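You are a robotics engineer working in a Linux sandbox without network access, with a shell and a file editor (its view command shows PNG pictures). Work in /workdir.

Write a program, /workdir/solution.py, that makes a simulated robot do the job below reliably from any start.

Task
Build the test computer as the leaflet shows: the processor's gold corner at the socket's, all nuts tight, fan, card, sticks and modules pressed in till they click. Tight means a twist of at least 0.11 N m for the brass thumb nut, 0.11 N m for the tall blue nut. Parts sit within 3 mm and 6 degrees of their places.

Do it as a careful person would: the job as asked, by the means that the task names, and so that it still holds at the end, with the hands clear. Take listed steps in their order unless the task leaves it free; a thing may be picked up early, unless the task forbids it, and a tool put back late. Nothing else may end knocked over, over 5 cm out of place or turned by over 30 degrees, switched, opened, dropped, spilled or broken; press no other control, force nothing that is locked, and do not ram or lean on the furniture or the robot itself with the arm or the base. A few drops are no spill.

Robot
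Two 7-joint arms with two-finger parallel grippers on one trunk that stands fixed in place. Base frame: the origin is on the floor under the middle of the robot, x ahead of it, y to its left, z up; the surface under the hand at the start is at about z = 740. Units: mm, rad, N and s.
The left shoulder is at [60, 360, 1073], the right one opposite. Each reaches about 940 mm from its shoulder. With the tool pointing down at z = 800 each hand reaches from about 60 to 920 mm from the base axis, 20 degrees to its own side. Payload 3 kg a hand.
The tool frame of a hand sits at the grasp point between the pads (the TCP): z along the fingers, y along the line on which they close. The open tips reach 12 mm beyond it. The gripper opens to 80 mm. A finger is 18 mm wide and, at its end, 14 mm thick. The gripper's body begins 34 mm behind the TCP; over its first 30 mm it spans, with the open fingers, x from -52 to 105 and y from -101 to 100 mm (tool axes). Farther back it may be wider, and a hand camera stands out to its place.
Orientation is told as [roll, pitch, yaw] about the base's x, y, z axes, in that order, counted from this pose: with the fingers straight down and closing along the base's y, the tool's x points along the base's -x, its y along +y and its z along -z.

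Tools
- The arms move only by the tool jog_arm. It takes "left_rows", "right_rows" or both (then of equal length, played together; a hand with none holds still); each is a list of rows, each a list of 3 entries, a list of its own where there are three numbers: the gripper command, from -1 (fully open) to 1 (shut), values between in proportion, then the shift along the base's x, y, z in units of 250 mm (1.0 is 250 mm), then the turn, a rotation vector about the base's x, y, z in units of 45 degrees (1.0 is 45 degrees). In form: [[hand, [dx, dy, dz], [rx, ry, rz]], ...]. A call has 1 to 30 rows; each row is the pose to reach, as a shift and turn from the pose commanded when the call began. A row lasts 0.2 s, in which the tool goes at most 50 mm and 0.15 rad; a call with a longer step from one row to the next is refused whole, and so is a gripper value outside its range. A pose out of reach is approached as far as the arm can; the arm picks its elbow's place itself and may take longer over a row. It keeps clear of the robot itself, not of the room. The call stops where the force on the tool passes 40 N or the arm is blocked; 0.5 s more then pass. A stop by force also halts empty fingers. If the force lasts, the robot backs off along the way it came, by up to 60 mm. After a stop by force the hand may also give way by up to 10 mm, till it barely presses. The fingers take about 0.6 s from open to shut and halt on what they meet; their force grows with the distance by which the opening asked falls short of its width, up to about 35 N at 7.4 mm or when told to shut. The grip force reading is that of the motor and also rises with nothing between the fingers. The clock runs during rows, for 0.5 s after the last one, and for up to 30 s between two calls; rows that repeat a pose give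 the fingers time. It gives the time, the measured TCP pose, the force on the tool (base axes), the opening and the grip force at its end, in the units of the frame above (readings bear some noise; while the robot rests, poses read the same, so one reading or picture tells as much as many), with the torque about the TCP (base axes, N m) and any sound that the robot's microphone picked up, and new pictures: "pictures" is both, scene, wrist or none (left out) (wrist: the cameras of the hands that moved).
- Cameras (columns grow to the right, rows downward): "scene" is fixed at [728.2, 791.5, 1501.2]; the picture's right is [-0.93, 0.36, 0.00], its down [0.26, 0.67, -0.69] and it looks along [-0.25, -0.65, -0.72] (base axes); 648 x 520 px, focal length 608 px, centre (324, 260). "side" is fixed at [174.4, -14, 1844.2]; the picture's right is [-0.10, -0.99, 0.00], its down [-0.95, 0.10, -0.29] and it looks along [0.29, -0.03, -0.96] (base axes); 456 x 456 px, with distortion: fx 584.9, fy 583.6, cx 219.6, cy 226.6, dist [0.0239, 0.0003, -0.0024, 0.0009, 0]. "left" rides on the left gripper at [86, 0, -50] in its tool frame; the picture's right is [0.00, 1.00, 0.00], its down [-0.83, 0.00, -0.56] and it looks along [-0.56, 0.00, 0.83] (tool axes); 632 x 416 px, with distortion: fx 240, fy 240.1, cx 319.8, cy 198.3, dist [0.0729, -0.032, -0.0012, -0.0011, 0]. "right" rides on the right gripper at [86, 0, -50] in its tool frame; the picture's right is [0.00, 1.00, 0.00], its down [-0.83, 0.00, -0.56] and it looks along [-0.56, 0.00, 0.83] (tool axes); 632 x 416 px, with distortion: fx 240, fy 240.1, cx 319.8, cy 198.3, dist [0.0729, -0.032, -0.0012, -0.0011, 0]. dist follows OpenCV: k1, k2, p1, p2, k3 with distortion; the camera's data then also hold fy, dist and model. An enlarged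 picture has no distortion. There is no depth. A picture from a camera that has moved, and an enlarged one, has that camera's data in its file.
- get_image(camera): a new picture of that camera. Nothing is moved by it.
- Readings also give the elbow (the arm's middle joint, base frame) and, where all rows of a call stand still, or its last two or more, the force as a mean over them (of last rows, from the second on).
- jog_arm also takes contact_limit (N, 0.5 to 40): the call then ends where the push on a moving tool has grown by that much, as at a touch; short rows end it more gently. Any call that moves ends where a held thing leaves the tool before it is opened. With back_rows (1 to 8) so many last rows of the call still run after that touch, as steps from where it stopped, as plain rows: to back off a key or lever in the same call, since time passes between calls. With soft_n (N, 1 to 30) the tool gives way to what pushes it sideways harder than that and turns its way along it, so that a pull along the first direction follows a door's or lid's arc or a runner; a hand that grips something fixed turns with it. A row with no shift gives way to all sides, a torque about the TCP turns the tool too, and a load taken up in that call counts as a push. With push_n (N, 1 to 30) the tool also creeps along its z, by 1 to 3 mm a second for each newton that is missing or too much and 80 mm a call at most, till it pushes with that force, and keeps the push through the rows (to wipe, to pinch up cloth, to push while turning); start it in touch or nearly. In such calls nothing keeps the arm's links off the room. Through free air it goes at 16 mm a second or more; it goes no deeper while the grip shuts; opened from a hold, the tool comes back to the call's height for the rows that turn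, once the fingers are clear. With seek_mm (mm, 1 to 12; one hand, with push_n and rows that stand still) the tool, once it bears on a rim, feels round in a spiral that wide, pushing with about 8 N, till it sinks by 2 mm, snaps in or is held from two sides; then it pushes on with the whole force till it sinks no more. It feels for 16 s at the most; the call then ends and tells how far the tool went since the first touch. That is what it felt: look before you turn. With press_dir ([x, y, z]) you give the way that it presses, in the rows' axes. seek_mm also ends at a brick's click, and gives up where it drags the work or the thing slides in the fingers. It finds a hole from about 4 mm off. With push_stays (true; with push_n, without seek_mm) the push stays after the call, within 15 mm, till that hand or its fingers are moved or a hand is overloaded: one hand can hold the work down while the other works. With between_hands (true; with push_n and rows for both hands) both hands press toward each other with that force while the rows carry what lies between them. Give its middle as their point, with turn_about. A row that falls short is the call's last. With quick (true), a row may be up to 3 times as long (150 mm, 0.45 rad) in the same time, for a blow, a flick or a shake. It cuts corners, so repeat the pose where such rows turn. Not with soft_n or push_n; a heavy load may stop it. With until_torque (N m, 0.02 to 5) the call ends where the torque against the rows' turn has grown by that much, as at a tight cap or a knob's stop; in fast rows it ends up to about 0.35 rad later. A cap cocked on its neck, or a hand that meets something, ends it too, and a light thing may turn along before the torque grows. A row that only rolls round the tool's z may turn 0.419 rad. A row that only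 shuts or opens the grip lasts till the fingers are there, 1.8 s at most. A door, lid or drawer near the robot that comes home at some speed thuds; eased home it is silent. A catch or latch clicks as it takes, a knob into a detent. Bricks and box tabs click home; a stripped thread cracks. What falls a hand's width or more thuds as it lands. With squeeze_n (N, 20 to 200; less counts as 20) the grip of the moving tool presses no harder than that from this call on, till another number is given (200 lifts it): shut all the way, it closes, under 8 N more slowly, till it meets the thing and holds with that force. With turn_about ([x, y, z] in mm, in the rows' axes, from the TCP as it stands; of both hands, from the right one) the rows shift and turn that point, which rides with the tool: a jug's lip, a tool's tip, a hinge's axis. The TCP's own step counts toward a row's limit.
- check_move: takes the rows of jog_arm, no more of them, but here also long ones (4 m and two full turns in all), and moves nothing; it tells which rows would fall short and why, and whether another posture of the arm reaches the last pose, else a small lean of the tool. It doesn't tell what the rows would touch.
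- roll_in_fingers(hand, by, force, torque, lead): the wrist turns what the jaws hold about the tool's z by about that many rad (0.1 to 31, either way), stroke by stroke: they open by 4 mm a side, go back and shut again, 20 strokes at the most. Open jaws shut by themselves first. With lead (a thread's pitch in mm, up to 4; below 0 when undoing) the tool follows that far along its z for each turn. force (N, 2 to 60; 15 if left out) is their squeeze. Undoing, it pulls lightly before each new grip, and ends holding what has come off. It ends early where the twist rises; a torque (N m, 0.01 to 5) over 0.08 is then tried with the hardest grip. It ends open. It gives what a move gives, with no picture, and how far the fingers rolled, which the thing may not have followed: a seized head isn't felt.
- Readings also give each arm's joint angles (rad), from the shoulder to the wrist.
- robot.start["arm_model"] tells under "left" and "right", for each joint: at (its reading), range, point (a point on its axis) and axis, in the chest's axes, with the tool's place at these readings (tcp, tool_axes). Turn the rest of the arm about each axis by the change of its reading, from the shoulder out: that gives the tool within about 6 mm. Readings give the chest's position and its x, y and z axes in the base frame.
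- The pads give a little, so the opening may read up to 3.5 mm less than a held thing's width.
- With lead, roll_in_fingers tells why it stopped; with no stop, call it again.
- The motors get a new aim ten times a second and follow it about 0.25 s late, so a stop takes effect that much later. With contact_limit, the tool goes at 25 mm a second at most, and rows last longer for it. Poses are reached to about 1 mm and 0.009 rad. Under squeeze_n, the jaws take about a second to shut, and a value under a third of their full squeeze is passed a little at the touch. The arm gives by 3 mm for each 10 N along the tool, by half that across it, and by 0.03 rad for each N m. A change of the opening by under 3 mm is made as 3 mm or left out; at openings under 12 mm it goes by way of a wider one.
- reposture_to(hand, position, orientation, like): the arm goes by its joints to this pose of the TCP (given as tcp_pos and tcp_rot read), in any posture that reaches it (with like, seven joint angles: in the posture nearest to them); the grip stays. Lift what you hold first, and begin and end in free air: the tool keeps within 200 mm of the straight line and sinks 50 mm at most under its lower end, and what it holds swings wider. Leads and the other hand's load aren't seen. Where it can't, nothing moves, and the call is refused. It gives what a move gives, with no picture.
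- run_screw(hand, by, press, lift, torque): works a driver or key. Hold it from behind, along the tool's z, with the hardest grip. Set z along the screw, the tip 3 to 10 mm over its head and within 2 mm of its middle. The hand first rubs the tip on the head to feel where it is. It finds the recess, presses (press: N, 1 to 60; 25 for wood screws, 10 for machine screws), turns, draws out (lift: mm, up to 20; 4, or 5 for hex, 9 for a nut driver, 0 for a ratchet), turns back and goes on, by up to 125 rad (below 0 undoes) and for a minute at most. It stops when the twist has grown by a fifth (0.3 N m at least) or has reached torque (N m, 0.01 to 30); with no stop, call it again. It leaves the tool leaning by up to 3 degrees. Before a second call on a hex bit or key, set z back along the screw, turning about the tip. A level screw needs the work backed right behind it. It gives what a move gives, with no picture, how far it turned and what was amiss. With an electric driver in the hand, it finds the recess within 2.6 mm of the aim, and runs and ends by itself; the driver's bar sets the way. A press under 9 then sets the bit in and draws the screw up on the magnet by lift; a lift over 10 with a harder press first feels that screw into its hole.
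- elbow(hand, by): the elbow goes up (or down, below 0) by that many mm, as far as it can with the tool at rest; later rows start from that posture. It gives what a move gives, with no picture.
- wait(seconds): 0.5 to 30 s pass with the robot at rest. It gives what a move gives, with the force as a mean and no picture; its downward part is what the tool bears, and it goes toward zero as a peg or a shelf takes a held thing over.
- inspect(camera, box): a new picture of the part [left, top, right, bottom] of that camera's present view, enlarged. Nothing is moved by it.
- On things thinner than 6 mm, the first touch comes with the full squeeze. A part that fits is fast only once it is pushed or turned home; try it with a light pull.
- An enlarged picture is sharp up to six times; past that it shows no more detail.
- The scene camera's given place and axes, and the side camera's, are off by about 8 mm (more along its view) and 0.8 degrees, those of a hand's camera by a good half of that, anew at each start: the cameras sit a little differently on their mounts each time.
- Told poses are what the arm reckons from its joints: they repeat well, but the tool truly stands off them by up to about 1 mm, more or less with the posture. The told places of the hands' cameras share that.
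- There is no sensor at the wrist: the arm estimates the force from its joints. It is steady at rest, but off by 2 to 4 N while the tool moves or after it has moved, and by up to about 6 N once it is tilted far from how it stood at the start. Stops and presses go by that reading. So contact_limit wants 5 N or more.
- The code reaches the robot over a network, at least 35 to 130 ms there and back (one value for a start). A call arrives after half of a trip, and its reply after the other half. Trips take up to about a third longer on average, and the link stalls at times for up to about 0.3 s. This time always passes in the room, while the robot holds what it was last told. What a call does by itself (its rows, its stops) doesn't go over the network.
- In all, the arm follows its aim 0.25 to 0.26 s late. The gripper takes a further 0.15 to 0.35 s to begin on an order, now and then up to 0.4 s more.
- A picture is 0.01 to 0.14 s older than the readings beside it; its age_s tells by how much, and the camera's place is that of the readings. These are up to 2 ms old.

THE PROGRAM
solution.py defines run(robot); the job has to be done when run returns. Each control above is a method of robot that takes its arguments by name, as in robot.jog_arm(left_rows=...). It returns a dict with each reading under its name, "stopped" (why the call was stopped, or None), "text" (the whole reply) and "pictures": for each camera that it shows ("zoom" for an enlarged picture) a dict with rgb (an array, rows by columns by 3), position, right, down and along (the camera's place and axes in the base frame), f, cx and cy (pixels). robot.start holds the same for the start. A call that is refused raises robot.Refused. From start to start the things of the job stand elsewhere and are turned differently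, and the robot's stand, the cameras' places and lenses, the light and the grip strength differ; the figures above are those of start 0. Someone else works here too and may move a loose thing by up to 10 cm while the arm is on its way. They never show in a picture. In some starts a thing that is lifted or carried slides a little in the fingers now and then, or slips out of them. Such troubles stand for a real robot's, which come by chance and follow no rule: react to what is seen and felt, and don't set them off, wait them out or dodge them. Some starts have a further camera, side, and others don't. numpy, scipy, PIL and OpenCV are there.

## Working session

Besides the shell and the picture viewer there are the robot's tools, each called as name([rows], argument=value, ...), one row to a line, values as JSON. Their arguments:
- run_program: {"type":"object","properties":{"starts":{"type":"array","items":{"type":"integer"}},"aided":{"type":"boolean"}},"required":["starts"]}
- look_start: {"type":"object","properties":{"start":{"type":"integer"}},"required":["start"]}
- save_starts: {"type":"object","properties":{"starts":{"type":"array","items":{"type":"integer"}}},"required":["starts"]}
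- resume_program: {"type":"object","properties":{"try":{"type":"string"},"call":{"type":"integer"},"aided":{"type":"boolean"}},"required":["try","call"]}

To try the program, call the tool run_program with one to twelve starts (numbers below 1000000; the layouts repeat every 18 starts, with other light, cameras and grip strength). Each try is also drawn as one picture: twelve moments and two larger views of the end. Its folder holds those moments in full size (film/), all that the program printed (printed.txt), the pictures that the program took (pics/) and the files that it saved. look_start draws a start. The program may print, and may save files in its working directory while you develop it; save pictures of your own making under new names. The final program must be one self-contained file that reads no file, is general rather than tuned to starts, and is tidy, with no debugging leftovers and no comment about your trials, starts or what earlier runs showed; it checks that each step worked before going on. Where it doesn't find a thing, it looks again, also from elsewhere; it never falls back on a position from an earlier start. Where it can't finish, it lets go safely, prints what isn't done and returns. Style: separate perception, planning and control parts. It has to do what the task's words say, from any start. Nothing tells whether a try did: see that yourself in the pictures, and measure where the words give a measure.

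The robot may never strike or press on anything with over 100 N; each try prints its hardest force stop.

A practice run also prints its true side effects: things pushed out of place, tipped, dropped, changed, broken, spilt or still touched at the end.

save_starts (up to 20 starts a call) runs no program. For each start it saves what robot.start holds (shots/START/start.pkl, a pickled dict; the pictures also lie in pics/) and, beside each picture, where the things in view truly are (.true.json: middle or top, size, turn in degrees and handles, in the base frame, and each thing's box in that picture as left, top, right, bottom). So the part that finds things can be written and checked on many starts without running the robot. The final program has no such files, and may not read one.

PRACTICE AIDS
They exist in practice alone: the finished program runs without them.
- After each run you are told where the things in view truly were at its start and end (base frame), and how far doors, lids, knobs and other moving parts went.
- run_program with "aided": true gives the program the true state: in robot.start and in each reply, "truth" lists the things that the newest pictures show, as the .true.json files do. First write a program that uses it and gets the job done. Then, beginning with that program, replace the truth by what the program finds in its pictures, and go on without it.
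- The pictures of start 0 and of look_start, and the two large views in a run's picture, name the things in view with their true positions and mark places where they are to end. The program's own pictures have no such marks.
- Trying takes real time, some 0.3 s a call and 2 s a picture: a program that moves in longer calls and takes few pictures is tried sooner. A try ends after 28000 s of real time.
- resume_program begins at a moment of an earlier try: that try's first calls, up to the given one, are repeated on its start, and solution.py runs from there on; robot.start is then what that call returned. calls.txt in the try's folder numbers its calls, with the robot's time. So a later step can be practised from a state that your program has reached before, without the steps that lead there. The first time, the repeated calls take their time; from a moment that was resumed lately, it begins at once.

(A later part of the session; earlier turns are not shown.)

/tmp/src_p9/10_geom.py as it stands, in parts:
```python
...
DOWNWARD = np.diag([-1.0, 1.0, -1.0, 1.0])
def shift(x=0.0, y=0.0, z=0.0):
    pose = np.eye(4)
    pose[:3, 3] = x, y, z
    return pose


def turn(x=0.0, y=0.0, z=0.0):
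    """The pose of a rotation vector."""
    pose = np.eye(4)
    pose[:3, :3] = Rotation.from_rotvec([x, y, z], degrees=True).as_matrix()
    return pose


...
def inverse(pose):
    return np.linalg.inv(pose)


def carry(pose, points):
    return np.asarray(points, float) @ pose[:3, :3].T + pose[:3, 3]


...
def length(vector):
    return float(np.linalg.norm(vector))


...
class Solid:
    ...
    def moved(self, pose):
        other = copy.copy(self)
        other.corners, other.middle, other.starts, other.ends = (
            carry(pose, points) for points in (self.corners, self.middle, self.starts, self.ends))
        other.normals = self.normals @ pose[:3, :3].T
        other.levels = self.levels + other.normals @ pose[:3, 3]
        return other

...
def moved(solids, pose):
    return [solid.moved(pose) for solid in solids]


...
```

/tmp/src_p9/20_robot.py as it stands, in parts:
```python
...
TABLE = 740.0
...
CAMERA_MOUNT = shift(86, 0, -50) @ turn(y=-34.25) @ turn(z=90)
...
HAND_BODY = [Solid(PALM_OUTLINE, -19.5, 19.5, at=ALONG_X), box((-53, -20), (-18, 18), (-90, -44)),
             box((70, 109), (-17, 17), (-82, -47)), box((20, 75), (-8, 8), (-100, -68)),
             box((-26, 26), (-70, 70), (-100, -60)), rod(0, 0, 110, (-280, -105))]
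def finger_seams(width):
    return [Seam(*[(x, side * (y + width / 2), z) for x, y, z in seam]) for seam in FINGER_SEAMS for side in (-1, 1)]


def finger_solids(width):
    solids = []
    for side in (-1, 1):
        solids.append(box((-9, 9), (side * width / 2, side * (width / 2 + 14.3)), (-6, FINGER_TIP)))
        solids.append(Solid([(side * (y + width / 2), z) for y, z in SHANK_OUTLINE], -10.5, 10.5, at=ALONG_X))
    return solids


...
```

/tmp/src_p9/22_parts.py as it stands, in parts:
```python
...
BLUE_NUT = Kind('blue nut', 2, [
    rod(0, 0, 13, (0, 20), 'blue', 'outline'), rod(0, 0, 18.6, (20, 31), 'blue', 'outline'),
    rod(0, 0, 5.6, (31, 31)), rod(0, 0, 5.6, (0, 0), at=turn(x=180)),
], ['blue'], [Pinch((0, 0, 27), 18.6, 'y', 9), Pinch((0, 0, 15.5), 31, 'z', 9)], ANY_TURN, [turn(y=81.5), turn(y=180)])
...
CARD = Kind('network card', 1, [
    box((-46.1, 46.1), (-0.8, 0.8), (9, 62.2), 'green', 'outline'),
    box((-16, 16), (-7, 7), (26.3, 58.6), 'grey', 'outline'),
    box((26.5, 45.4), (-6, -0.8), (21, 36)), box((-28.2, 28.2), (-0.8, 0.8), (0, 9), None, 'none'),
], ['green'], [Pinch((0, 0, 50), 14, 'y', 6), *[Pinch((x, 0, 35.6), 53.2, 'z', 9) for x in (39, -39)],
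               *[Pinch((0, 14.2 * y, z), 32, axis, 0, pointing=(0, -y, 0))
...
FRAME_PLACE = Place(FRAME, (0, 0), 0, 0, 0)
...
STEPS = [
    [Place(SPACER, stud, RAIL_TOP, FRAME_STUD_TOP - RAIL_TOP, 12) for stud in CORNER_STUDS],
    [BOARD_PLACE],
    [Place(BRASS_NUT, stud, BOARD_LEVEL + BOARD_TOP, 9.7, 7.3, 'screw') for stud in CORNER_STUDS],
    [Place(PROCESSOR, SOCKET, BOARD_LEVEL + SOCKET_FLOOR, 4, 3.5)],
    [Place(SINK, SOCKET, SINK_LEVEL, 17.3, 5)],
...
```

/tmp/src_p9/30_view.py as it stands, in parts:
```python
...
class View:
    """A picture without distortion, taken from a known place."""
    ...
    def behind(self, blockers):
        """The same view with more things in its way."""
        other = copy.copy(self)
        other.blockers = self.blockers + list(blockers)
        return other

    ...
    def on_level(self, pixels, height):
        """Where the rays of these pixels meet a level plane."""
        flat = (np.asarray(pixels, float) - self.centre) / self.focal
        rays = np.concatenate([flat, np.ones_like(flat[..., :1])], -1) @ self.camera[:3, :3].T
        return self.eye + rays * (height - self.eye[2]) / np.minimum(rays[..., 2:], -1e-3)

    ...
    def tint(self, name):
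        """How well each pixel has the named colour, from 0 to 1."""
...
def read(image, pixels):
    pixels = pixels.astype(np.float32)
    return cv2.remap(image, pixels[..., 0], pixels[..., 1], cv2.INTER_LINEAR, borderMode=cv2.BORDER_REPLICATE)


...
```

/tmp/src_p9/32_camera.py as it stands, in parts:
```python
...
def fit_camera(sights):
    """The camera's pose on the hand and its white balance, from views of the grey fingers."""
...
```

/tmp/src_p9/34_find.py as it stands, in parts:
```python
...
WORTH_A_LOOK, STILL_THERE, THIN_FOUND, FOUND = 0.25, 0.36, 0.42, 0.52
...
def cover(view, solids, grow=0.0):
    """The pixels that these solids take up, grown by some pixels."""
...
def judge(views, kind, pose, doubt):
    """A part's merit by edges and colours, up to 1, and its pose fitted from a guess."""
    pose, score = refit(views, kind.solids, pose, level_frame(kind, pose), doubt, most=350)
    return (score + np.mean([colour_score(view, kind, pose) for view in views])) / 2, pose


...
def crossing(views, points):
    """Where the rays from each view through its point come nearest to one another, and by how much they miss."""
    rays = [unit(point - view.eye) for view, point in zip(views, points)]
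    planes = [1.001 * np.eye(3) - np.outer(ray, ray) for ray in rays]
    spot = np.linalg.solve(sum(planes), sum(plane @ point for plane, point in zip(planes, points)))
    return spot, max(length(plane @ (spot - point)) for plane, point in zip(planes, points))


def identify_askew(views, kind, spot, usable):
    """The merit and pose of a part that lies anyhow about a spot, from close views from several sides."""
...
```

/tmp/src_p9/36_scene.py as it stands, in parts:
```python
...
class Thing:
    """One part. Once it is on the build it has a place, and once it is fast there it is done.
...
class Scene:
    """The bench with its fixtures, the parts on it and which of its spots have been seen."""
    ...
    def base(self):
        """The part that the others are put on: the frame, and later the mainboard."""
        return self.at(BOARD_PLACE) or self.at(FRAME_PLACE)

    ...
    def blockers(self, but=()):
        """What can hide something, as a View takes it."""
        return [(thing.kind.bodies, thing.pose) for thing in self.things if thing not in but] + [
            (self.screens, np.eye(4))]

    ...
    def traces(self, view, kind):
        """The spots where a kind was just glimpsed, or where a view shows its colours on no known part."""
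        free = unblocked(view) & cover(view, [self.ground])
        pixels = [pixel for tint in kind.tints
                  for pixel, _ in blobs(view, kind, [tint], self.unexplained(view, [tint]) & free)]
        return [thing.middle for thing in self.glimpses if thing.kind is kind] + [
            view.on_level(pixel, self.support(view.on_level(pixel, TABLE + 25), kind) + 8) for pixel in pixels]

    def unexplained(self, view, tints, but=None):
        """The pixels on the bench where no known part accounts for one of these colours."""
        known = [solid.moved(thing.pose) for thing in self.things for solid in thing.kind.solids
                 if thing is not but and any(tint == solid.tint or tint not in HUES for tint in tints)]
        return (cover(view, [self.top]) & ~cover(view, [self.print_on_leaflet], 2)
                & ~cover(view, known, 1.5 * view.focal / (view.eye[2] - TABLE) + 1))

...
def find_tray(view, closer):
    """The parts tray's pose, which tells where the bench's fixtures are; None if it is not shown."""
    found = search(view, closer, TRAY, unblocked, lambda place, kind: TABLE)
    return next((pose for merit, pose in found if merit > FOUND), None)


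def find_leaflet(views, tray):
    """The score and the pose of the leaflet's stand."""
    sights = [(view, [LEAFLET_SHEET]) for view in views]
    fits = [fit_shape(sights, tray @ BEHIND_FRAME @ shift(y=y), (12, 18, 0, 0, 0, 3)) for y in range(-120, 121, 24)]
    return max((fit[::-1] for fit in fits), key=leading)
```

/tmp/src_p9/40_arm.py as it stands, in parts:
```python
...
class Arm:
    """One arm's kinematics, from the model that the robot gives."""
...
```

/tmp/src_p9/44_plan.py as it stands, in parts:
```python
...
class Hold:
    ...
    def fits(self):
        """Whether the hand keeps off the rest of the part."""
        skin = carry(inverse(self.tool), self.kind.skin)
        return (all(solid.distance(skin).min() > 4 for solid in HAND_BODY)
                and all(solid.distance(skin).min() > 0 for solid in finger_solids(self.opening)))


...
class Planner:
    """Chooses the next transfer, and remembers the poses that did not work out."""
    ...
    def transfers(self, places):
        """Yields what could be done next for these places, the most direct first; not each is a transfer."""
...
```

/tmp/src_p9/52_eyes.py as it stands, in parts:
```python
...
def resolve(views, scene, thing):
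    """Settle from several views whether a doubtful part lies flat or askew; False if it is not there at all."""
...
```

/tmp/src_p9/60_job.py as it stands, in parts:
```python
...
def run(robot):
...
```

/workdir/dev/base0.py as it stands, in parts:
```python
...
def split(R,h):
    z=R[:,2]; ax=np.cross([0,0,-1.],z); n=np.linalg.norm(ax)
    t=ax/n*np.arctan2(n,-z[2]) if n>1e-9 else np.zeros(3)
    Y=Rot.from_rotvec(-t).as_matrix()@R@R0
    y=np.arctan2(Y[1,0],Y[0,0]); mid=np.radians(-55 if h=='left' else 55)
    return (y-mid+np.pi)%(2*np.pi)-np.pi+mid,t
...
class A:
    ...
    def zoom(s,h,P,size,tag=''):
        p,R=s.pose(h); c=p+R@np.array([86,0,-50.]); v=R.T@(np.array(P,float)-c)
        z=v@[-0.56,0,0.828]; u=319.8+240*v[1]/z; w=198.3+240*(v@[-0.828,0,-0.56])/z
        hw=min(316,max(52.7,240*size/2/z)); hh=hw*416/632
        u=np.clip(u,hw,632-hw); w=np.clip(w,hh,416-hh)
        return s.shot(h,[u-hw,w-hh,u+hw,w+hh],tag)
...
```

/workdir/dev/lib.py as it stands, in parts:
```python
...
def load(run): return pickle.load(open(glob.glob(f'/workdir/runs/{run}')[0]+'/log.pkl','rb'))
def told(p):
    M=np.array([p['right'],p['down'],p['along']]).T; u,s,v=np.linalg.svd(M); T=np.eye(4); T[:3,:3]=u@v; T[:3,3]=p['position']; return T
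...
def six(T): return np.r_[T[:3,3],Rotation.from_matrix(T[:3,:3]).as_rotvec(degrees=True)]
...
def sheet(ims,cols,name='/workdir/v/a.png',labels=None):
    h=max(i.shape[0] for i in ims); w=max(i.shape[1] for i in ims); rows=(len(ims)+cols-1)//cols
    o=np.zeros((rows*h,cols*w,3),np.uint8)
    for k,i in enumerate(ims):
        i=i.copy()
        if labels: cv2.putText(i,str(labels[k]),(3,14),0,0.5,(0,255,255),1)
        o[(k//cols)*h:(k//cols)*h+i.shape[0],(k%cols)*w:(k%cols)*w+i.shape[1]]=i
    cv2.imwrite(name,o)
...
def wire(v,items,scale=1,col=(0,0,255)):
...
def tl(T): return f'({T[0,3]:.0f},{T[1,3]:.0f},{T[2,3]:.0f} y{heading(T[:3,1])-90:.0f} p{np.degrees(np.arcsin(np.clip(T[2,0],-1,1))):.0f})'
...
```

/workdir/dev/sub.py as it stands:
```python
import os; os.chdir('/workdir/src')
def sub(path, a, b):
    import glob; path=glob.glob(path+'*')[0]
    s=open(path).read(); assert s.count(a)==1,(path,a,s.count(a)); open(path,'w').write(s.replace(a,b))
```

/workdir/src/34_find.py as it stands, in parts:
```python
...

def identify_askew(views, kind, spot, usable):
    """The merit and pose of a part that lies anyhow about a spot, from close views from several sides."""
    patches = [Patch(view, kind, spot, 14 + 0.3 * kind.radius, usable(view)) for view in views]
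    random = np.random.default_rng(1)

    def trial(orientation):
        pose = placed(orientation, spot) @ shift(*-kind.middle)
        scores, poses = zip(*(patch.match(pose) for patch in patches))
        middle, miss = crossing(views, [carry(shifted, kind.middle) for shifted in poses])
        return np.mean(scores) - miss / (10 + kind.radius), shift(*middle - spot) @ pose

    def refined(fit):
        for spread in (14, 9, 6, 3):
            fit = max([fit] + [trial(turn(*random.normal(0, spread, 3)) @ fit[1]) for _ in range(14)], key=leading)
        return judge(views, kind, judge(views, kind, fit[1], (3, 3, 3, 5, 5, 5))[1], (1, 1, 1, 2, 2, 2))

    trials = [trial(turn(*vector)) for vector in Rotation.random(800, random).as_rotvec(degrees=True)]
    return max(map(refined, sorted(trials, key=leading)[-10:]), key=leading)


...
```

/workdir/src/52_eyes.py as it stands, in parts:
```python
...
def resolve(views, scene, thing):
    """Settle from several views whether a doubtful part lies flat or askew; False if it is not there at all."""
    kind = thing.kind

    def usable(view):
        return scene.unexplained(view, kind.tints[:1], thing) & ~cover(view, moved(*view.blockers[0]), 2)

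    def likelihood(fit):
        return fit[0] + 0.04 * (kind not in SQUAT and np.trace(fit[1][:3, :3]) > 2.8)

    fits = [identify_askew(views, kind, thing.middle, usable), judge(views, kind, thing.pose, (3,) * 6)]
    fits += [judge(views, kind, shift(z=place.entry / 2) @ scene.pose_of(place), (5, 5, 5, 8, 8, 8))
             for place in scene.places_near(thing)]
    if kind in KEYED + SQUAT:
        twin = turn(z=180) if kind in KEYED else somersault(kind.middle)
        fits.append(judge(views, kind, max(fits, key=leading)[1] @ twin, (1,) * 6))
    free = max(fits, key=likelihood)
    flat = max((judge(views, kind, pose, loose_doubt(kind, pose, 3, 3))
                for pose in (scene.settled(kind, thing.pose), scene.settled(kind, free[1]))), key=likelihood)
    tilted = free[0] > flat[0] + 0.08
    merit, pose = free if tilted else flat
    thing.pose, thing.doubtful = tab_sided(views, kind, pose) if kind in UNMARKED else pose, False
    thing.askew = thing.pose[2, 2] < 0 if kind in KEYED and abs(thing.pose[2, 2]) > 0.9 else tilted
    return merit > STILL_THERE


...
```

```bash
cd /workdir; cat src/22_parts.py
```

```text
# ---------------------------------------------------------------------------
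# Shapes: the parts and the bench
#
# Each part is drawn as it sits in the finished computer: x away from the frame's
# label, z up, the origin in the middle of its underside.
# ---------------------------------------------------------------------------

def chamfered(long, wide, corner):
    x, y = long / 2, wide / 2
    return [(corner - x, -y), (x - corner, -y), (x, corner - y), (x, y - corner),
            (x - corner, y), (corner - x, y), (-x, y - corner), (-x, corner - y)]


class Pinch:
    """A way to take a part: the spot between the pads, the part's width there and the axis on
    which they close. The TCP may stay short of the spot by up to slack. plays tell by how much the
    fingers open to take the part and to let it go; risk is what speaks against the pinch.
    A pinch that does not close along one of the part's own axes is rough: the part may turn in it.
    One that has only the fingers' tips on the part needs them to point a certain way."""

    def __init__(self, spot, width, axis, slack, plays=(8.0, 8.0), risk=0.0, pointing=None):
        self.spot, self.width, self.slack, self.plays, self.risk = np.array(spot, float), width, slack, plays, risk
        self.rough, self.pointing = not isinstance(axis, str), pointing
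        self.axis = axis if self.rough else np.eye(3)['xyz'.index(axis)]


class Kind:
    """What is known of a sort of part.

    tints are the colours that give it away, the surest first; turns are the yaws at which it looks and
    fits the same (ANY_TURN for a round one) and lies the other ways in which it may come to rest.
    A part that is pressed in has a crown: where shut fingers can push it, and with which yaw.
    """

    def __init__(self, name, count, solids, tints, pinches=(), turns=(0,), lies=(), crown=None):
        self.name, self.count, self.solids, self.tints = name, count, solids, tints
        self.pinches, self.turns, self.round, self.crown = pinches, turns, turns is ANY_TURN, crown
        self.bodies = [solid for solid in solids if not solid.flat]
        self.against_board = [solid.untinted() if solid.tint == 'grey' else solid for solid in solids]
        self.corners = np.vstack([solid.corners for solid in self.bodies])
        self.middle = (self.corners.min(0) + self.corners.max(0)) / 2
        self.radius = np.linalg.norm(self.corners - self.middle, axis=1).max()
        self.skin = np.vstack([solid.skin() for solid in self.bodies])
        self.rests = [np.eye(4)] + [self.resting(pose @ shift(*-self.middle)) for pose in lies]

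    def resting(self, pose):
        """The pose, lowered or raised till the part rests on the level of the origin."""
        return shift(z=-carry(pose, self.corners)[:, 2].min()) @ pose


ANY_TURN = tuple(range(0, 360, 15))
CORNER_STUDS = [(x, y) for x in (76, -76) for y in (96, -96)]
RAIL_TOP, FRAME_STUD_TOP, SPACER_HEIGHT = 28.0, 53.5, 14.0
BOARD_TOP, SOCKET_FLOOR, SLOT_FLOOR, BOARD_STUD_TOP = 1.6, 5.6, 3.5, 31.4
SOCKET = (0, -18)
SINK_STUDS = [(0, 32), (0, -68)]
STICK_SLOTS = [(46, -18), (-46, -18)]
CARD_SLOT, RED_SLOT, PURPLE_SLOT, YELLOW_SLOT = (0.3, 74), (70, 46), (-70, 30), (-70, -44)
PROCESSOR_TOP, SINK_EAR_TOP, SINK_TOP = 5.0, 7.5, 25.8

FRAME = Kind('frame', 1, [
    *[block(x, 0, 19.4, 240, (8, 27.6), 'dark', 'outline') for x in (-76, 76)],
    *[block(0, y, 132.6, 19.4, (8, 27.6), 'dark', 'outline') for y in (-59.7, 59.7)],
    *[block(x, y, 11.4, 15.9, (RAIL_TOP, RAIL_TOP), 'light') for x, y in CORNER_STUDS],
    *[rod(x, y, 5, (RAIL_TOP, FRAME_STUD_TOP), None, 'outline') for x, y in CORNER_STUDS],
    *[rod(x, y, 18, (0, 8), None, 'none') for x, y in CORNER_STUDS],
    box((14, 22), (-22, 22), (86.3, 86.3), 'orange', 'none', turn(y=-90)),
], ['dark'], turns=(0, 180))

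BOARD = Kind('mainboard', 1, [
    block(0, 0, 170, 212, (0.2, BOARD_TOP), 'light', 'outline'),
    block(74.5, -18, 20.4, 75.5, (BOARD_TOP, 28.3)),
    *[rod(x, y, size, (BOARD_TOP, BOARD_TOP), tint) for x, y in CORNER_STUDS
      for size, tint in ((10.9, 'gold'), (6.1, None))],
    *[block(*slot, 6.9, 139, (BOARD_TOP, 8.6), 'dark', 'outline') for slot in STICK_SLOTS],
    block(*CARD_SLOT, 61.6, 8, (BOARD_TOP, 11.5), 'dark', 'outline'),
    block(*PURPLE_SLOT, 6.9, 25.5, (BOARD_TOP, 8.6), 'dark', 'outline'),
    block(*YELLOW_SLOT, 15.4, 56.2, (BOARD_TOP, 12.6), 'dark', 'outline'),
    block(*RED_SLOT, 10.5, 18.2, (BOARD_TOP, 11.5), None, 'outline'),
    block(*SOCKET, 46, 46, (BOARD_TOP, SOCKET_FLOOR), 'dark', 'outline'),
    block(*SOCKET, 32.1, 32.1, (SOCKET_FLOOR, SOCKET_FLOOR), 'gold'),
    Solid([(-17.5, 14.6), (-32.3, 14.6), (-32.3, -0.2)], BOARD_TOP, BOARD_TOP, 'gold'),
    block(-19.9, 94, 29.9, 13.9, (BOARD_TOP, 6.4)), rod(30, 94, 19.4, (BOARD_TOP, 4.4), None, 'outline'),
    block(0, -90, 70, 20, (BOARD_TOP, 10), None, 'none'),
    *[rod(x, y, 10, (BOARD_TOP, 13.1), None, 'none') for x, y in SINK_STUDS],
    *[rod(x, y, 5, (13.1, BOARD_STUD_TOP), None, 'none') for x, y in SINK_STUDS],
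], ['light'], [Pinch((*SINK_STUDS[0], 15.5), 10, 'y', 0), Pinch((74.5, -10, 25), 20.4, 'x', 4)])

SPACER = Kind('spacer', 4, [
    rod(0, 0, 14, (0, SPACER_HEIGHT), 'orange', 'outline'), rod(0, 0, 5.9, (SPACER_HEIGHT, SPACER_HEIGHT)),
], ['orange'], [Pinch((0, 0, 10), 14, 'y', 8)], ANY_TURN, [turn(y=90), turn(y=-90)])

BRASS_NUT = Kind('brass nut', 4, [
    rod(0, 0, 13.4, (0, 3.7), 'gold', 'outline'), rod(0, 0, 18.5, (3.7, 14.8), 'gold', 'outline'),
    rod(0, 0, 5.6, (14.8, 14.8)), rod(0, 0, 5.6, (0, 0), at=turn(x=180)),
], ['gold'], [Pinch((0, 0, 12), 18.5, 'y', 9)], ANY_TURN, [turn(y=90), turn(y=180)])

BLUE_NUT = Kind('blue nut', 2, [
    rod(0, 0, 13, (0, 20), 'blue', 'outline'), rod(0, 0, 18.6, (20, 31), 'blue', 'outline'),
    rod(0, 0, 5.6, (31, 31)), rod(0, 0, 5.6, (0, 0), at=turn(x=180)),
], ['blue'], [Pinch((0, 0, 27), 18.6, 'y', 9), Pinch((0, 0, 15.5), 31, 'z', 9)], ANY_TURN, [turn(y=81.5), turn(y=180)])

PROCESSOR = Kind('processor', 1, [
    Solid([(-19.9, -19.9), (19.9, -19.9), (19.9, 19.9), (-14, 19.9), (-19.9, 14)], 0, 1.6, 'green', 'outline'),
    Solid(chamfered(33, 33, 1.7), 1.6, 4.6, 'grey', 'outline'),
    Solid([(-14.6, 14.6), (-14.6, 2.9), (-2.9, 14.6)], PROCESSOR_TOP, PROCESSOR_TOP, 'gold'),
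], ['green', 'grey'], [
    *[Pinch((0, 0, 13.7), 33, axis, 0, (4.5, 14)) for axis in 'yx'],
    *[Pinch((0, 0, 11), 40, axis, 2) for axis in 'yx']])

SINK = Kind('heat sink', 1, [
    block(0, 0, 56.2, 58.2, (3.5, SINK_TOP), 'grey', 'outline'), block(0, 0, 18.1, 118.2, (3.5, SINK_EAR_TOP), 'grey'),
    block(0, 0, 34, 34, (0, 3.5), None, 'none'),
    *[rod(0, y, 6.1, (SINK_EAR_TOP, SINK_EAR_TOP)) for y in (-50, 50)],
    *[block(x * a, y * b, c, d, (SINK_TOP, 29.3), 'dark', 'outline') for x in (-1, 1) for y in (-1, 1)
      for a, b, c, d in ((26.7, 22.7, 2.3, 10.3), (22.7, 26.7, 10.3, 2.3))],
], ['grey'], [Pinch((0, 0, 22), 56.2, 'x', 6), Pinch((0, 0, 24), 58.2, 'y', 6)], (0, 180))

FAN = Kind('fan', 1, [
    Solid(chamfered(50, 50, 3.2), 0, 14.9, 'grey'), rod(0, 0, 46.8, (14.9, 14.9)),
    rod(0, 0, 15.4, (14.9, 14.9), 'blue', 'none'),
    *[rod(x, y, 4.7, (14.9, 14.9)) for x in (-20, 20) for y in (-20, 20)],
    rod(0, 0, 46.8, (0, 0), at=turn(x=180)), rod(0, 0, 21, (0, 0), 'light', at=turn(x=180)),
], ['blue', 'grey'], [Pinch((0, 0, 15), 50, axis, 4) for axis in 'xy'], (0, 90, 180, 270),
    crown=((0, 0, 14.9), 0))

STICK = Kind('memory stick', 2, [
    Solid([(-63.7, 4.9), (63.7, 4.9), (63.7, 30.6), (-63.7, 30.6)], -3.3, 3.3, 'blue', 'outline', ALONG_X),
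    Solid([(10.5, 30.6), (63.5, 30.6), (60.2, 34), (14.4, 34)], -3.3, 3.3, 'blue', 'outline', ALONG_X),
    Solid([(-25.3, 30.6), (-63.5, 30.6), (-60.2, 34), (-29.1, 34)], -3.3, 3.3, 'blue', 'outline', ALONG_X),
    block(0, 0, 1.3, 133.4, (0, 16), None, 'none'),
], ['blue'], [*[Pinch((0, y, 28), 6.6, 'x', 6) for y in (0, 52, -52)],
              *[Pinch((0, y, 17), 34, 'z', 9.7) for y in (40, -40, 0, 57, -57)]],
    lies=[turn(y=90), turn(y=-90)], crown=((0, -6, 30.6), 0))

CARD = Kind('network card', 1, [
    box((-46.1, 46.1), (-0.8, 0.8), (9, 62.2), 'green', 'outline'),
    box((-16, 16), (-7, 7), (26.3, 58.6), 'grey', 'outline'),
    box((26.5, 45.4), (-6, -0.8), (21, 36)), box((-28.2, 28.2), (-0.8, 0.8), (0, 9), None, 'none'),
], ['green'], [Pinch((0, 0, 50), 14, 'y', 6), *[Pinch((x, 0, 35.6), 53.2, 'z', 9) for x in (39, -39)],
               *[Pinch((0, 14.2 * y, z), 32, axis, 0, pointing=(0, -y, 0))
                 for y in (-1, 1) for z, axis in ((46, 'x'), (42.5, 'z'))]],
    lies=[turn(x=90), turn(x=-90)], crown=((0, 0, 62.2), 90))

RED = Kind('red module', 1, [
    Solid(chamfered(8.6, 17.7, 1.6), 10, 41.2, 'red', 'outline'), block(0, 0, 4.5, 12.2, (0, 10), None, 'none'),
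], ['red'], [Pinch((0, 0, 35), 17.8, 'y', 8), Pinch((0, 0, 10), 17.8, 'y', 9), Pinch((0, 0, 10), 8.6, 'x', 7)],
    lies=[turn(y=90)], crown=((0, 0, 41.2), 0))

PURPLE = Kind('purple module', 1, [
    Solid(chamfered(7.8, 21.8, 0.6), 6, 45.5, 'purple', 'outline'), block(0, 0, 1.6, 20.2, (0, 6), None, 'none'),
], ['purple'], [Pinch((0, 0, 45), 7.8, 'x', 6, (14, 6)), Pinch((0, 0, 39), 21.8, 'y', 8, risk=10),
                Pinch((0, 0, 9), 21.8, 'y', 9.5), Pinch((0, 0, 9), 7.8, 'x', 7)],
    lies=[turn(y=90)], crown=((0, 0, 45.5), 0))

YELLOW = Kind('yellow module', 1, [
    block(0, 0, 13, 50.2, (35.5, 37.5), 'gold', 'outline'), block(5.5, 0, 2, 46.2, (13.5, 35.4), 'gold', 'outline'),
    *[block(0, y, 13, 2, (13.5, 35.5), 'gold', 'outline') for y in (-24.1, 24.1)],
    block(0, 0, 9.2, 50.7, (0, 9.4), 'grey', 'outline'), block(0, 0, 12.8, 52, (9.4, 13.5), 'grey', 'outline'),
    block(1, 0, 7, 9.6, (20.5, 30.5), 'plain', 'none'), *[rod(0, y, 5, (13.5, 24), 'plain', 'none') for y in (-14, 14)],
], ['gold'], [Pinch((0, 0, 28), 51, 'y', 12), Pinch((0, 0, 17), 51, 'y', 9), Pinch((0, 0, 6), 52, 'y', 9)],
    lies=[turn(y=90), turn(y=-90)], crown=((0, 0, 37.5), 0))

KINDS = [BOARD, FRAME, STICK, CARD, YELLOW, FAN, SINK, PROCESSOR, RED, PURPLE, BLUE_NUT, BRASS_NUT, SPACER]
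# Thin parts that stand only in a holder or slot and go in only one way round; some do not show which.
UNMARKED = [RED, PURPLE]
KEYED = [STICK, CARD, YELLOW] + UNMARKED
# Parts that one hand alone cannot turn over.
SQUAT = [PROCESSOR, SINK, FAN]
# Parts whose outline is much the same whether they stand or lie.
STUBBY = [SPACER, BRASS_NUT]


class Place:
    """Where a part belongs, in the frame's axes.

    Coming down, the part meets its stud or slot at entry above that, and it is surely
    on or in it at inside. There it is left to slide, or it is pressed or screwed home.
    """

    def __init__(self, kind, spot, height, entry, inside, fixing=None):
        self.kind, self.pose = kind, shift(*spot, height)
        self.entry, self.inside, self.fixing = entry, inside, fixing


BOARD_LEVEL = RAIL_TOP + SPACER_HEIGHT + 0.2
SINK_LEVEL = BOARD_LEVEL + SOCKET_FLOOR + PROCESSOR_TOP
SLOT_LEVEL = BOARD_LEVEL + SLOT_FLOOR
FRAME_PLACE = Place(FRAME, (0, 0), 0, 0, 0)
BOARD_PLACE = Place(BOARD, (0, 0), BOARD_LEVEL, FRAME_STUD_TOP - BOARD_LEVEL, 6)

# The leaflet's steps; within one step the order is free.
STEPS = [
    [Place(SPACER, stud, RAIL_TOP, FRAME_STUD_TOP - RAIL_TOP, 12) for stud in CORNER_STUDS],
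    [BOARD_PLACE],
    [Place(BRASS_NUT, stud, BOARD_LEVEL + BOARD_TOP, 9.7, 7.3, 'screw') for stud in CORNER_STUDS],
    [Place(PROCESSOR, SOCKET, BOARD_LEVEL + SOCKET_FLOOR, 4, 3.5)],
    [Place(SINK, SOCKET, SINK_LEVEL, 17.3, 5)],
    [Place(BLUE_NUT, stud, SINK_LEVEL + SINK_EAR_TOP, 13.3, 11, 'screw') for stud in SINK_STUDS],
    [Place(FAN, SOCKET, SINK_LEVEL + SINK_TOP, 5, 3, 'press')],
    [Place(STICK, slot, SLOT_LEVEL, 5.1, 3.3, 'press') for slot in STICK_SLOTS],
    [Place(CARD, CARD_SLOT, SLOT_LEVEL, 8, 5, 'press')],
    [Place(RED, RED_SLOT, SLOT_LEVEL, 8, 5, 'press')],
    [Place(PURPLE, PURPLE_SLOT, SLOT_LEVEL, 5.1, 3.3, 'press')],
    [Place(YELLOW, YELLOW_SLOT, SLOT_LEVEL, 9.1, 6.5, 'press')],
]

# The bench and what is fixed on it, about the middle of the parts tray. Walls bound it at the rear and right.
TRAY_TOP = 5.0
TRAY = Kind('tray', 1, [block(0, 0, 199, 249, (0, TRAY_TOP), 'tan', 'outline')], ['tan'], turns=(0, 180))
BENCH_X, BENCH_Y = (-235, 305), (-300, 850)
PEDESTAL = block(-61.7, 84.5, 30, 30, (TRAY_TOP, 14))
HOLDERS = [block(40.3, -40.3, 12.5, 141, (TRAY_TOP, 22)), block(82.3, -40.3, 12.5, 141, (TRAY_TOP, 22)),
           block(40.5, 92.3, 64, 9, (TRAY_TOP, 16)), block(-12.1, 4.6, 13, 28, (TRAY_TOP, 21)),
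           block(-67.9, -95.4, 9, 17, (TRAY_TOP, 14)), block(-12.3, -73.5, 15, 56, (TRAY_TOP, 15))]
ON_BOARD_REST = shift(-4.5, 555, 16)
BOARD_REST = moved([block(0, 0, 121, 150, (-16, -12)), *[block(0, y, 121, 16, (-12, 0)) for y in (-60, 60)]],
                   ON_BOARD_REST)
NEXT_BENCH = [box((-300, 900), (BENCH_Y[1] + 15, 1500), (0, 70)), box((-300, 900), (BENCH_Y[1] + 190, 1500), (0, 400))]

# The leaflet's stand and its sheet, about the middle of their foot, which is somewhere behind the frame.
LEAFLET = Solid([(0, -3), (0, 195), (335, 195)], -214, 214, at=ALONG_Y)
LEAFLET_SHEET = box((6, 380), (-210.3, 210.3), (0, 0), 'light', at=turn(y=-60))
ABOVE_MARGIN = shift(10, 0, 17)
BEHIND_FRAME = shift(110, 275)
```

save_starts(starts=[272,276])

```text
shots/272: start.pkl, pics/000_scene.true.json, pics/000_right.true.json, pics/000_left.true.json, pics/000_side.true.json
shots/276: start.pkl, pics/000_scene.true.json, pics/000_right.true.json, pics/000_left.true.json, pics/000_side.true.json
```

```bash
cd /workdir; cat > dev/off.py <<'E'
exec(open('/workdir/dev/lib.py').read())
import json,os
def rawpic(run,n,cam='zoom'):
    f=f'/workdir/runs/{run}/pics/{n:03d}_{cam}'; d=json.load(open(f+'.json')); d['rgb']=cv2.imread(f+'.png')[...,::-1].copy(); return d
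class Off:
    def __init__(s,run,cal={'left':(5,8,9),'right':(14,18,19)}):
        s.run=run; s.start=pickle.load(open(f"/workdir/shots/{run.split('start')[1]}/start.pkl",'rb')); s.told={}; s.cal={}
        for side in('left','right'):
            P=shift(*s.start[side+'_tcp_pos']); P[:3,:3]=Rotation.from_euler('xyz',s.start[side+'_tcp_rot']).as_matrix()
            s.told[side]=inverse(P@DOWNWARD)@told(s.start['pictures'][side])
        c=f'/tmp/cal_{run}.pkl'
        if os.path.exists(c): s.cal=pickle.load(open(c,'rb'))
        else:
            for side in cal: s.cal[side]=fit_camera([(View(rawpic(run,n),CAMERA_MOUNT),finger_seams(w)) for n,w in zip(cal[side],(14,80,80))])
            pickle.dump(s.cal,open(c,'wb'))
    def tool(s,n,side): return told(rawpic(s.run,n))@inverse(s.told[side])
    def view(s,n,side,w=80):
        T=s.tool(n,side); m,b,_=s.cal[side]
        return View(rawpic(s.run,n),T@m,b,[(finger_solids(w)+HAND_BODY[:1],T)])
E
cat > dev/t30.py <<'E'
exec(open('/workdir/dev/off.py').read())
o=Off('050_start276'); print({k:(six(inverse(CAMERA_MOUNT)@v[0]),v[2]) for k,v in o.cal.items()})
tray=find_tray(o.view(22,'right'),lambda p:o.view(23,'right')); print(six(tray))
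sc_,lf=find_leaflet([o.view(27,'right'),o.view(30,'right')],tray); print(sc_)
sc=Scene(tray,lf); base=shift(575.7,-70.5,TABLE)@turn(z=-0.4)
for place in [FRAME_PLACE]+[p for ps in STEPS[:8] for p in ps]:
    t=Thing(place.kind,base@place.pose); t.place,t.done=place,True; sc.things.append(t)
pickle.dump((tray,lf,base),open('/tmp/s276.pkl','wb'))
for n in (763,768,772,786,791):
    for side in ('right',): print(n,tl(o.tool(n,side)),sc.traces(o.view(n,side),CARD))
for n in (777,780,783):
    v=o.view(n,'right'); print(n,tl(o.tool(n,'right')),v.on_level(np.array(v.rgb.shape[1::-1])/2,TABLE+13))
E
python3 dev/t30.py
```

```text
{'left': (array([ 3.8 , -4.13, -3.77,  0.33, -0.38, -0.05]), 0.7758634187334409), 'right': (array([-2.23,  3.13, -0.57, -0.2 ,  0.5 , -0.05]), 0.8740319435073619)}
[ 584.12 -346.48  740.      0.      0.      0.16]
0.9451879944121313
763 (627,-251,931 y0 p22) [array([ 611.94, -225.74,  753.  ])]
768 (625,-255,930 y-70 p22) []
772 (625,-248,931 y70 p22) [array([ 598.66, -218.57,  753.  ])]
786 (544,-345,945 y-60 p22) [array([ 620.18, -216.4 ,  748.  ])]
791 (543,-84,944 y-60 p22) [array([ 634.11, -295.05,  753.  ])]
777 (596,-216,893 y-75 p6) [ 594.76 -230.24  753.  ]
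780 (575,-241,893 y-0 p6) [ 587.9  -242.02  753.  ]
783 (595,-267,894 y75 p6) [ 596.18 -252.4   753.  ]
```

```bash
cd /workdir; cat > dev/t31.py <<'E'
exec(open('/workdir/dev/off.py').read())
o=Off('050_start276'); tray,lf,base=pickle.load(open('/tmp/s276.pkl','rb'))
sc=Scene(tray,lf)
for place in [FRAME_PLACE]+[p for ps in STEPS[:8] for p in ps]:
    t=Thing(place.kind,base@place.pose); t.place,t.done=place,True; sc.things.append(t)
V=[o.view(n,'right') for n in (777,780,783)]
print('axes cross',crossing(V,[v.eye+200*v.camera[:3,2] for v in V]))
th=Thing(CARD,shift(*np.array([612,-225.7,753])-CARD.middle)); V=[v.behind(sc.blockers([th])) for v in V]
def usable(view): return sc.unexplained(view, CARD.tints[:1], th) & ~cover(view, moved(*view.blockers[0]), 2)
t=time.time(); m,p=identify_askew(V,CARD,th.middle,usable); print(m,six(p),time.time()-t)
pts=[]
for v in V:
    r,c=np.nonzero((v.tint('green')>0.5)&usable(v)); pts.append(v.on_level(np.array([c.mean(),r.mean()]),753))
s,miss=crossing(V,pts); print(s,miss)
t=time.time(); m2,p2=identify_askew(V,CARD,s,usable); print(m2,six(p2),carry(p2,CARD.middle),time.time()-t)
sheet([cv2.resize(wire(v,[(CARD.solids,q)]),None,fx=.7,fy=.7) for q in(p,p2) for v in V]+[cv2.resize(np.dstack([(v.tint('green')*200+50)*usable(v)]*3).astype('u1'),None,fx=.7,fy=.7) for v in V],3)
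E
python3 dev/t31.py
```

```text
axes cross (array([ 602.47, -241.37,  761.  ]), 0.4744025022621036)
0.2564571287341427 [ 615.84 -244.72  772.8    62.43  -28.03 -160.39] 9.55806827545166
[ 602.5  -238.14  794.68] 13.001384964661469
0.48233358454208 [ 620.14 -245.78  766.27  -15.39  -39.68    5.92] [ 600.16 -239.25  789.19] 9.78690218925476
```

View /workdir/v/a.png

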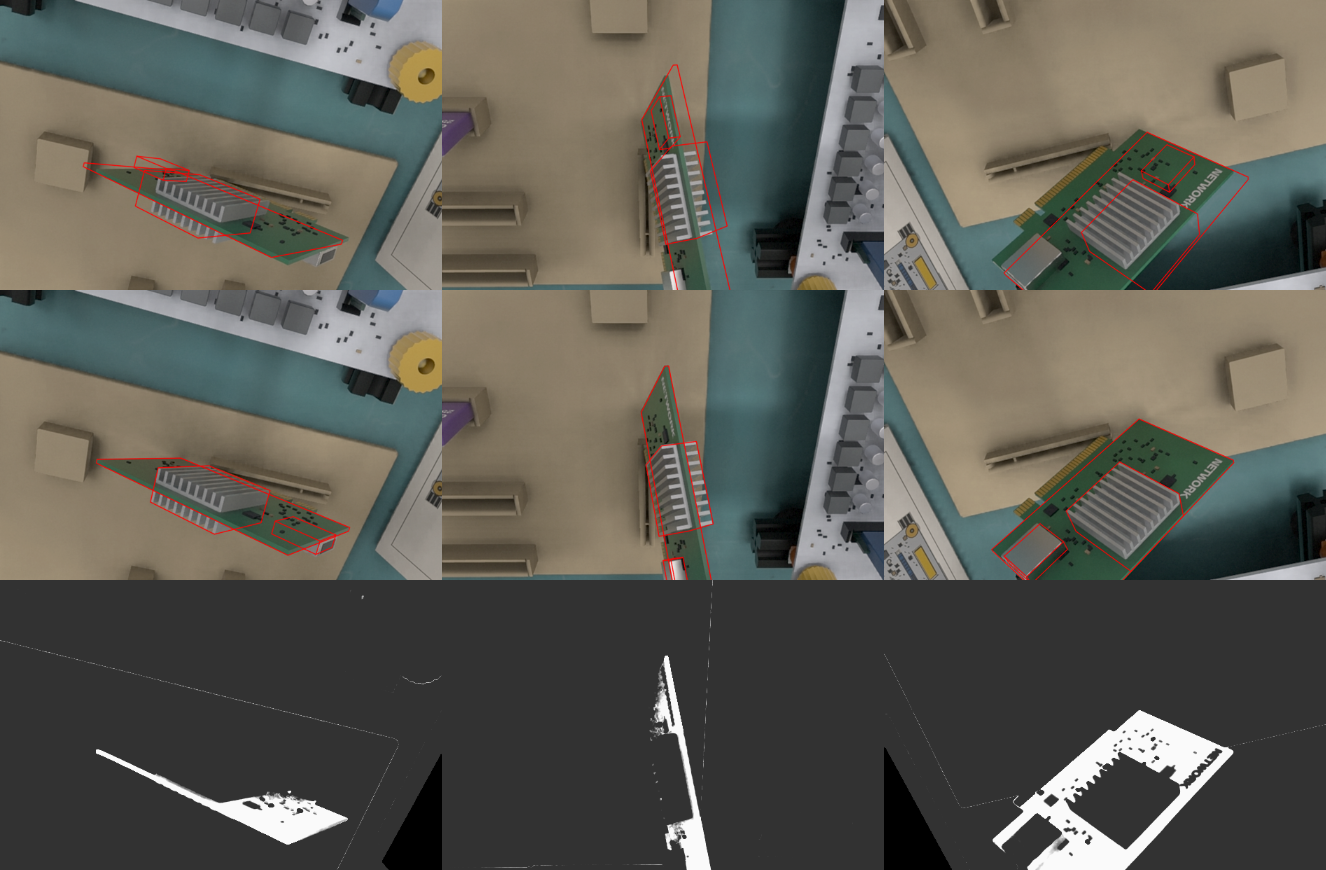

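```bash
cd /workdir; cat > /tmp/e1.py <<'E'
exec(open('/workdir/dev/sub.py').read())
sub('34','''def identify_askew(views''','''def colour_centre(views, kind, spot, usable):
    """Where close views of a spot from several sides agree on showing a kind's colour."""
    points = []
    for view in views:
        pixels = np.argwhere((view.tint(kind.tints[0]) > 0.5) & usable(view))[:, ::-1]
        points.append(view.on_level(np.median(pixels, 0), spot[2]) if len(pixels) > 30 else spot)
    return crossing(views, points)[0]


def identify_askew(views''')
sub('52','''    fits = [identify_askew(views, kind, thing.middle, usable), judge(views, kind, thing.pose, (3,) * 6)]
''','''    fits = [identify_askew(views, kind, thing.middle, usable), judge(views, kind, thing.pose, (3,) * 6)]
    centre = colour_centre(views, kind, thing.middle, usable)
    if max(fits, key=leading)[0] < FOUND and 6 < length(centre - thing.middle) < 35 + kind.radius:
        fits.append(identify_askew(views, kind, centre, usable))
''')
E
python3 /tmp/e1.py; ls runs/050_start272/pics | grep png | sort -n | head -18 | tr '\n' ' '
cat >> dev/off.py <<'E'
def mkscene(tray,lf,base,steps):
    sc=Scene(tray,lf); sc.seen[:]=True
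    for place in [FRAME_PLACE]+[p for ps in STEPS[:steps] for p in ps]:
        t=Thing(place.kind,base@place.pose); t.place,t.done=place,True; sc.things.append(t)
    return sc
E
cat > dev/t32.py <<'E'
exec(open('/workdir/dev/off.py').read())
o=Off('050_start272'); print({k:v[2] for k,v in o.cal.items()})
tray=find_tray(o.view(22,'right'),lambda p:o.view(23,'right')); print(six(tray))
s_,lf=find_leaflet([o.view(27,'right'),o.view(30,'right')],tray); print(s_)
base=shift(623.3,-19.5,TABLE)@turn(z=-0.4); pickle.dump((tray,lf,base),open('/tmp/s272.pkl','wb'))
sc=mkscene(tray,lf,base,5)
for n in (586,591,599,605,606,612,615,619,651,668): print(n,[tl(o.tool(n,s)) for s in('left','right')],rawpic(o.run,n)['f'])
E
python3 dev/t32.py
```

```text
000_left.png 000_right.png 000_scene.png 000_side.png 004_zoom.png 008_zoom.png 009_zoom.png 014_zoom.png 017_zoom.png 018_zoom.png 022_zoom.png 023_zoom.png 027_zoom.png 030_zoom.png 035_zoom.png 036_zoom.png 038_zoom.png 039_zoom.png Traceback (most recent call last):
  File "/workdir/dev/t32.py", line 2, in <module>
    o=Off('050_start272'); print({k:v[2] for k,v in o.cal.items()})
  File "<string>", line 14, in __init__
  File "<string>", line 4, in rawpic
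FileNotFoundError: [Errno 2] No such file or directory: '/workdir/runs/050_start272/pics/005_zoom.json'
```

```bash
cd /workdir; python3 - <<'E'
s=open('dev/off.py').read()
s=s.replace("def __init__(s,run,cal={'left':(5,8,9),'right':(14,18,19)}):","def __init__(s,run):\n        ns=s.ns=sorted(int(f.split('/')[-1].split('_')[0]) for f in glob.glob(f'/workdir/runs/{run}/pics/*zoom.png')); cal={'left':ns[:3],'right':ns[3:6]}")
open('dev/off.py','w').write(s)
E
python3 dev/t32.py
```

```text
{'left': 0.914666890273379, 'right': 0.8451514049297302}
[ 632.72 -295.14  740.      0.      0.      0.01]
0.926642211103159
586 ['(492,-194,756 y-49 p45)', '(492,-192,756 y-49 p45)'] 763.3
591 ['(626,9,882 y-225 p-36)', '(625,8,880 y-225 p-36)'] 685.9
599 ['(627,7,912 y-225 p-36)', '(627,7,911 y-225 p-36)'] 774.8
605 ['(630,10,971 y0 p22)', '(629,10,970 y0 p22)'] 225.6
606 ['(630,10,971 y0 p22)', '(629,10,970 y0 p22)'] 1446.7
612 ['(636,7,901 y-75 p6)', '(636,9,900 y-75 p6)'] 1075.1
615 ['(630,-1,901 y-0 p6)', '(629,-0,900 y-0 p6)'] 1042.2
619 ['(637,-8,902 y75 p6)', '(636,-9,901 y75 p6)'] 1010.2
651 ['(623,14,879 y-60 p-40)', '(623,15,878 y-60 p-40)'] 771.6
668 ['(621,17,904 y-60 p-40)', '(622,18,903 y-60 p-40)'] 781.5
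```

```bash
cd /workdir; cat > dev/t33.py <<'E'
exec(open('/workdir/dev/off.py').read())
o=Off('050_start272'); tray,lf,base=pickle.load(open('/tmp/s272.pkl','rb')); sc=mkscene(tray,lf,base,5)
V=[o.view(n,'left') for n in (612,615,619)]
spot,miss=crossing(V,[v.eye+200*v.camera[:3,2] for v in V]); print(spot,miss)
th=Thing(BLUE_NUT,shift(*spot-BLUE_NUT.middle)); sc.things.append(th); V=[v.behind(sc.blockers([th])) for v in V]
t=time.time(); print(resolve(V,sc,th),th.askew,six(th.pose),th.middle,judge(V,BLUE_NUT,th.pose,(.3,)*6)[0],time.time()-t)
def usable(view): return sc.unexplained(view, ['blue'], th) & ~cover(view, moved(*view.blockers[0]), 2)
m,p=identify_askew(V,BLUE_NUT,spot,usable); print(m,six(p)); c=colour_centre(V,BLUE_NUT,spot,usable); print(c)
m2,p2=identify_askew(V,BLUE_NUT,c,usable); print(m2,six(p2))
sheet([cv2.resize(wire(v,[(BLUE_NUT.solids,q)]),None,fx=.6,fy=.6) for q in(th.pose,p,p2) for v in V],3)
pickle.dump((th.pose,p,p2),open('/tmp/n272.pkl','wb'))
P=Planner(sc,{k:Arm(o.start,k) for k in('left','right')})
for q in (p,p2):
    th.pose=q; th.askew=True
    t=time.time()
    for tr in P.transfers(STEPS[5]):
        print(trs(tr),round(time.time()-t))
        if tr.thing: break
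E
python3 dev/t33.py
```

```text
[638.34   2.36 800.67] 4.111964710944039
True True [623.56  12.14 811.2   48.27 -40.81 134.25] [629.77   2.36 821.49] 0.6548072159850488 4.486907482147217
0.6541629483537452 [623.56  12.14 811.2   48.27 -40.81 134.25]
[628.47   1.14 825.67]
0.6541992749502259 [ 623.56   12.14  811.19  -37.63   62.49 -161.73]
none 0
none 10
blue nut left 13.1 (630,4,841 y-62 p30) c1.0 -> (497,149,768 y-180 p-16) c2.3 ASIDE ROUGH [13.8 -6.4 27.5] 12
none 0
none 3
blue nut left 11.8 (629,3,841 y-58 p30) c1.3 -> (498,150,769 y-180 p-16) c2.3 ASIDE ROUGH [  7.6 -13.6  27.7] 4
```

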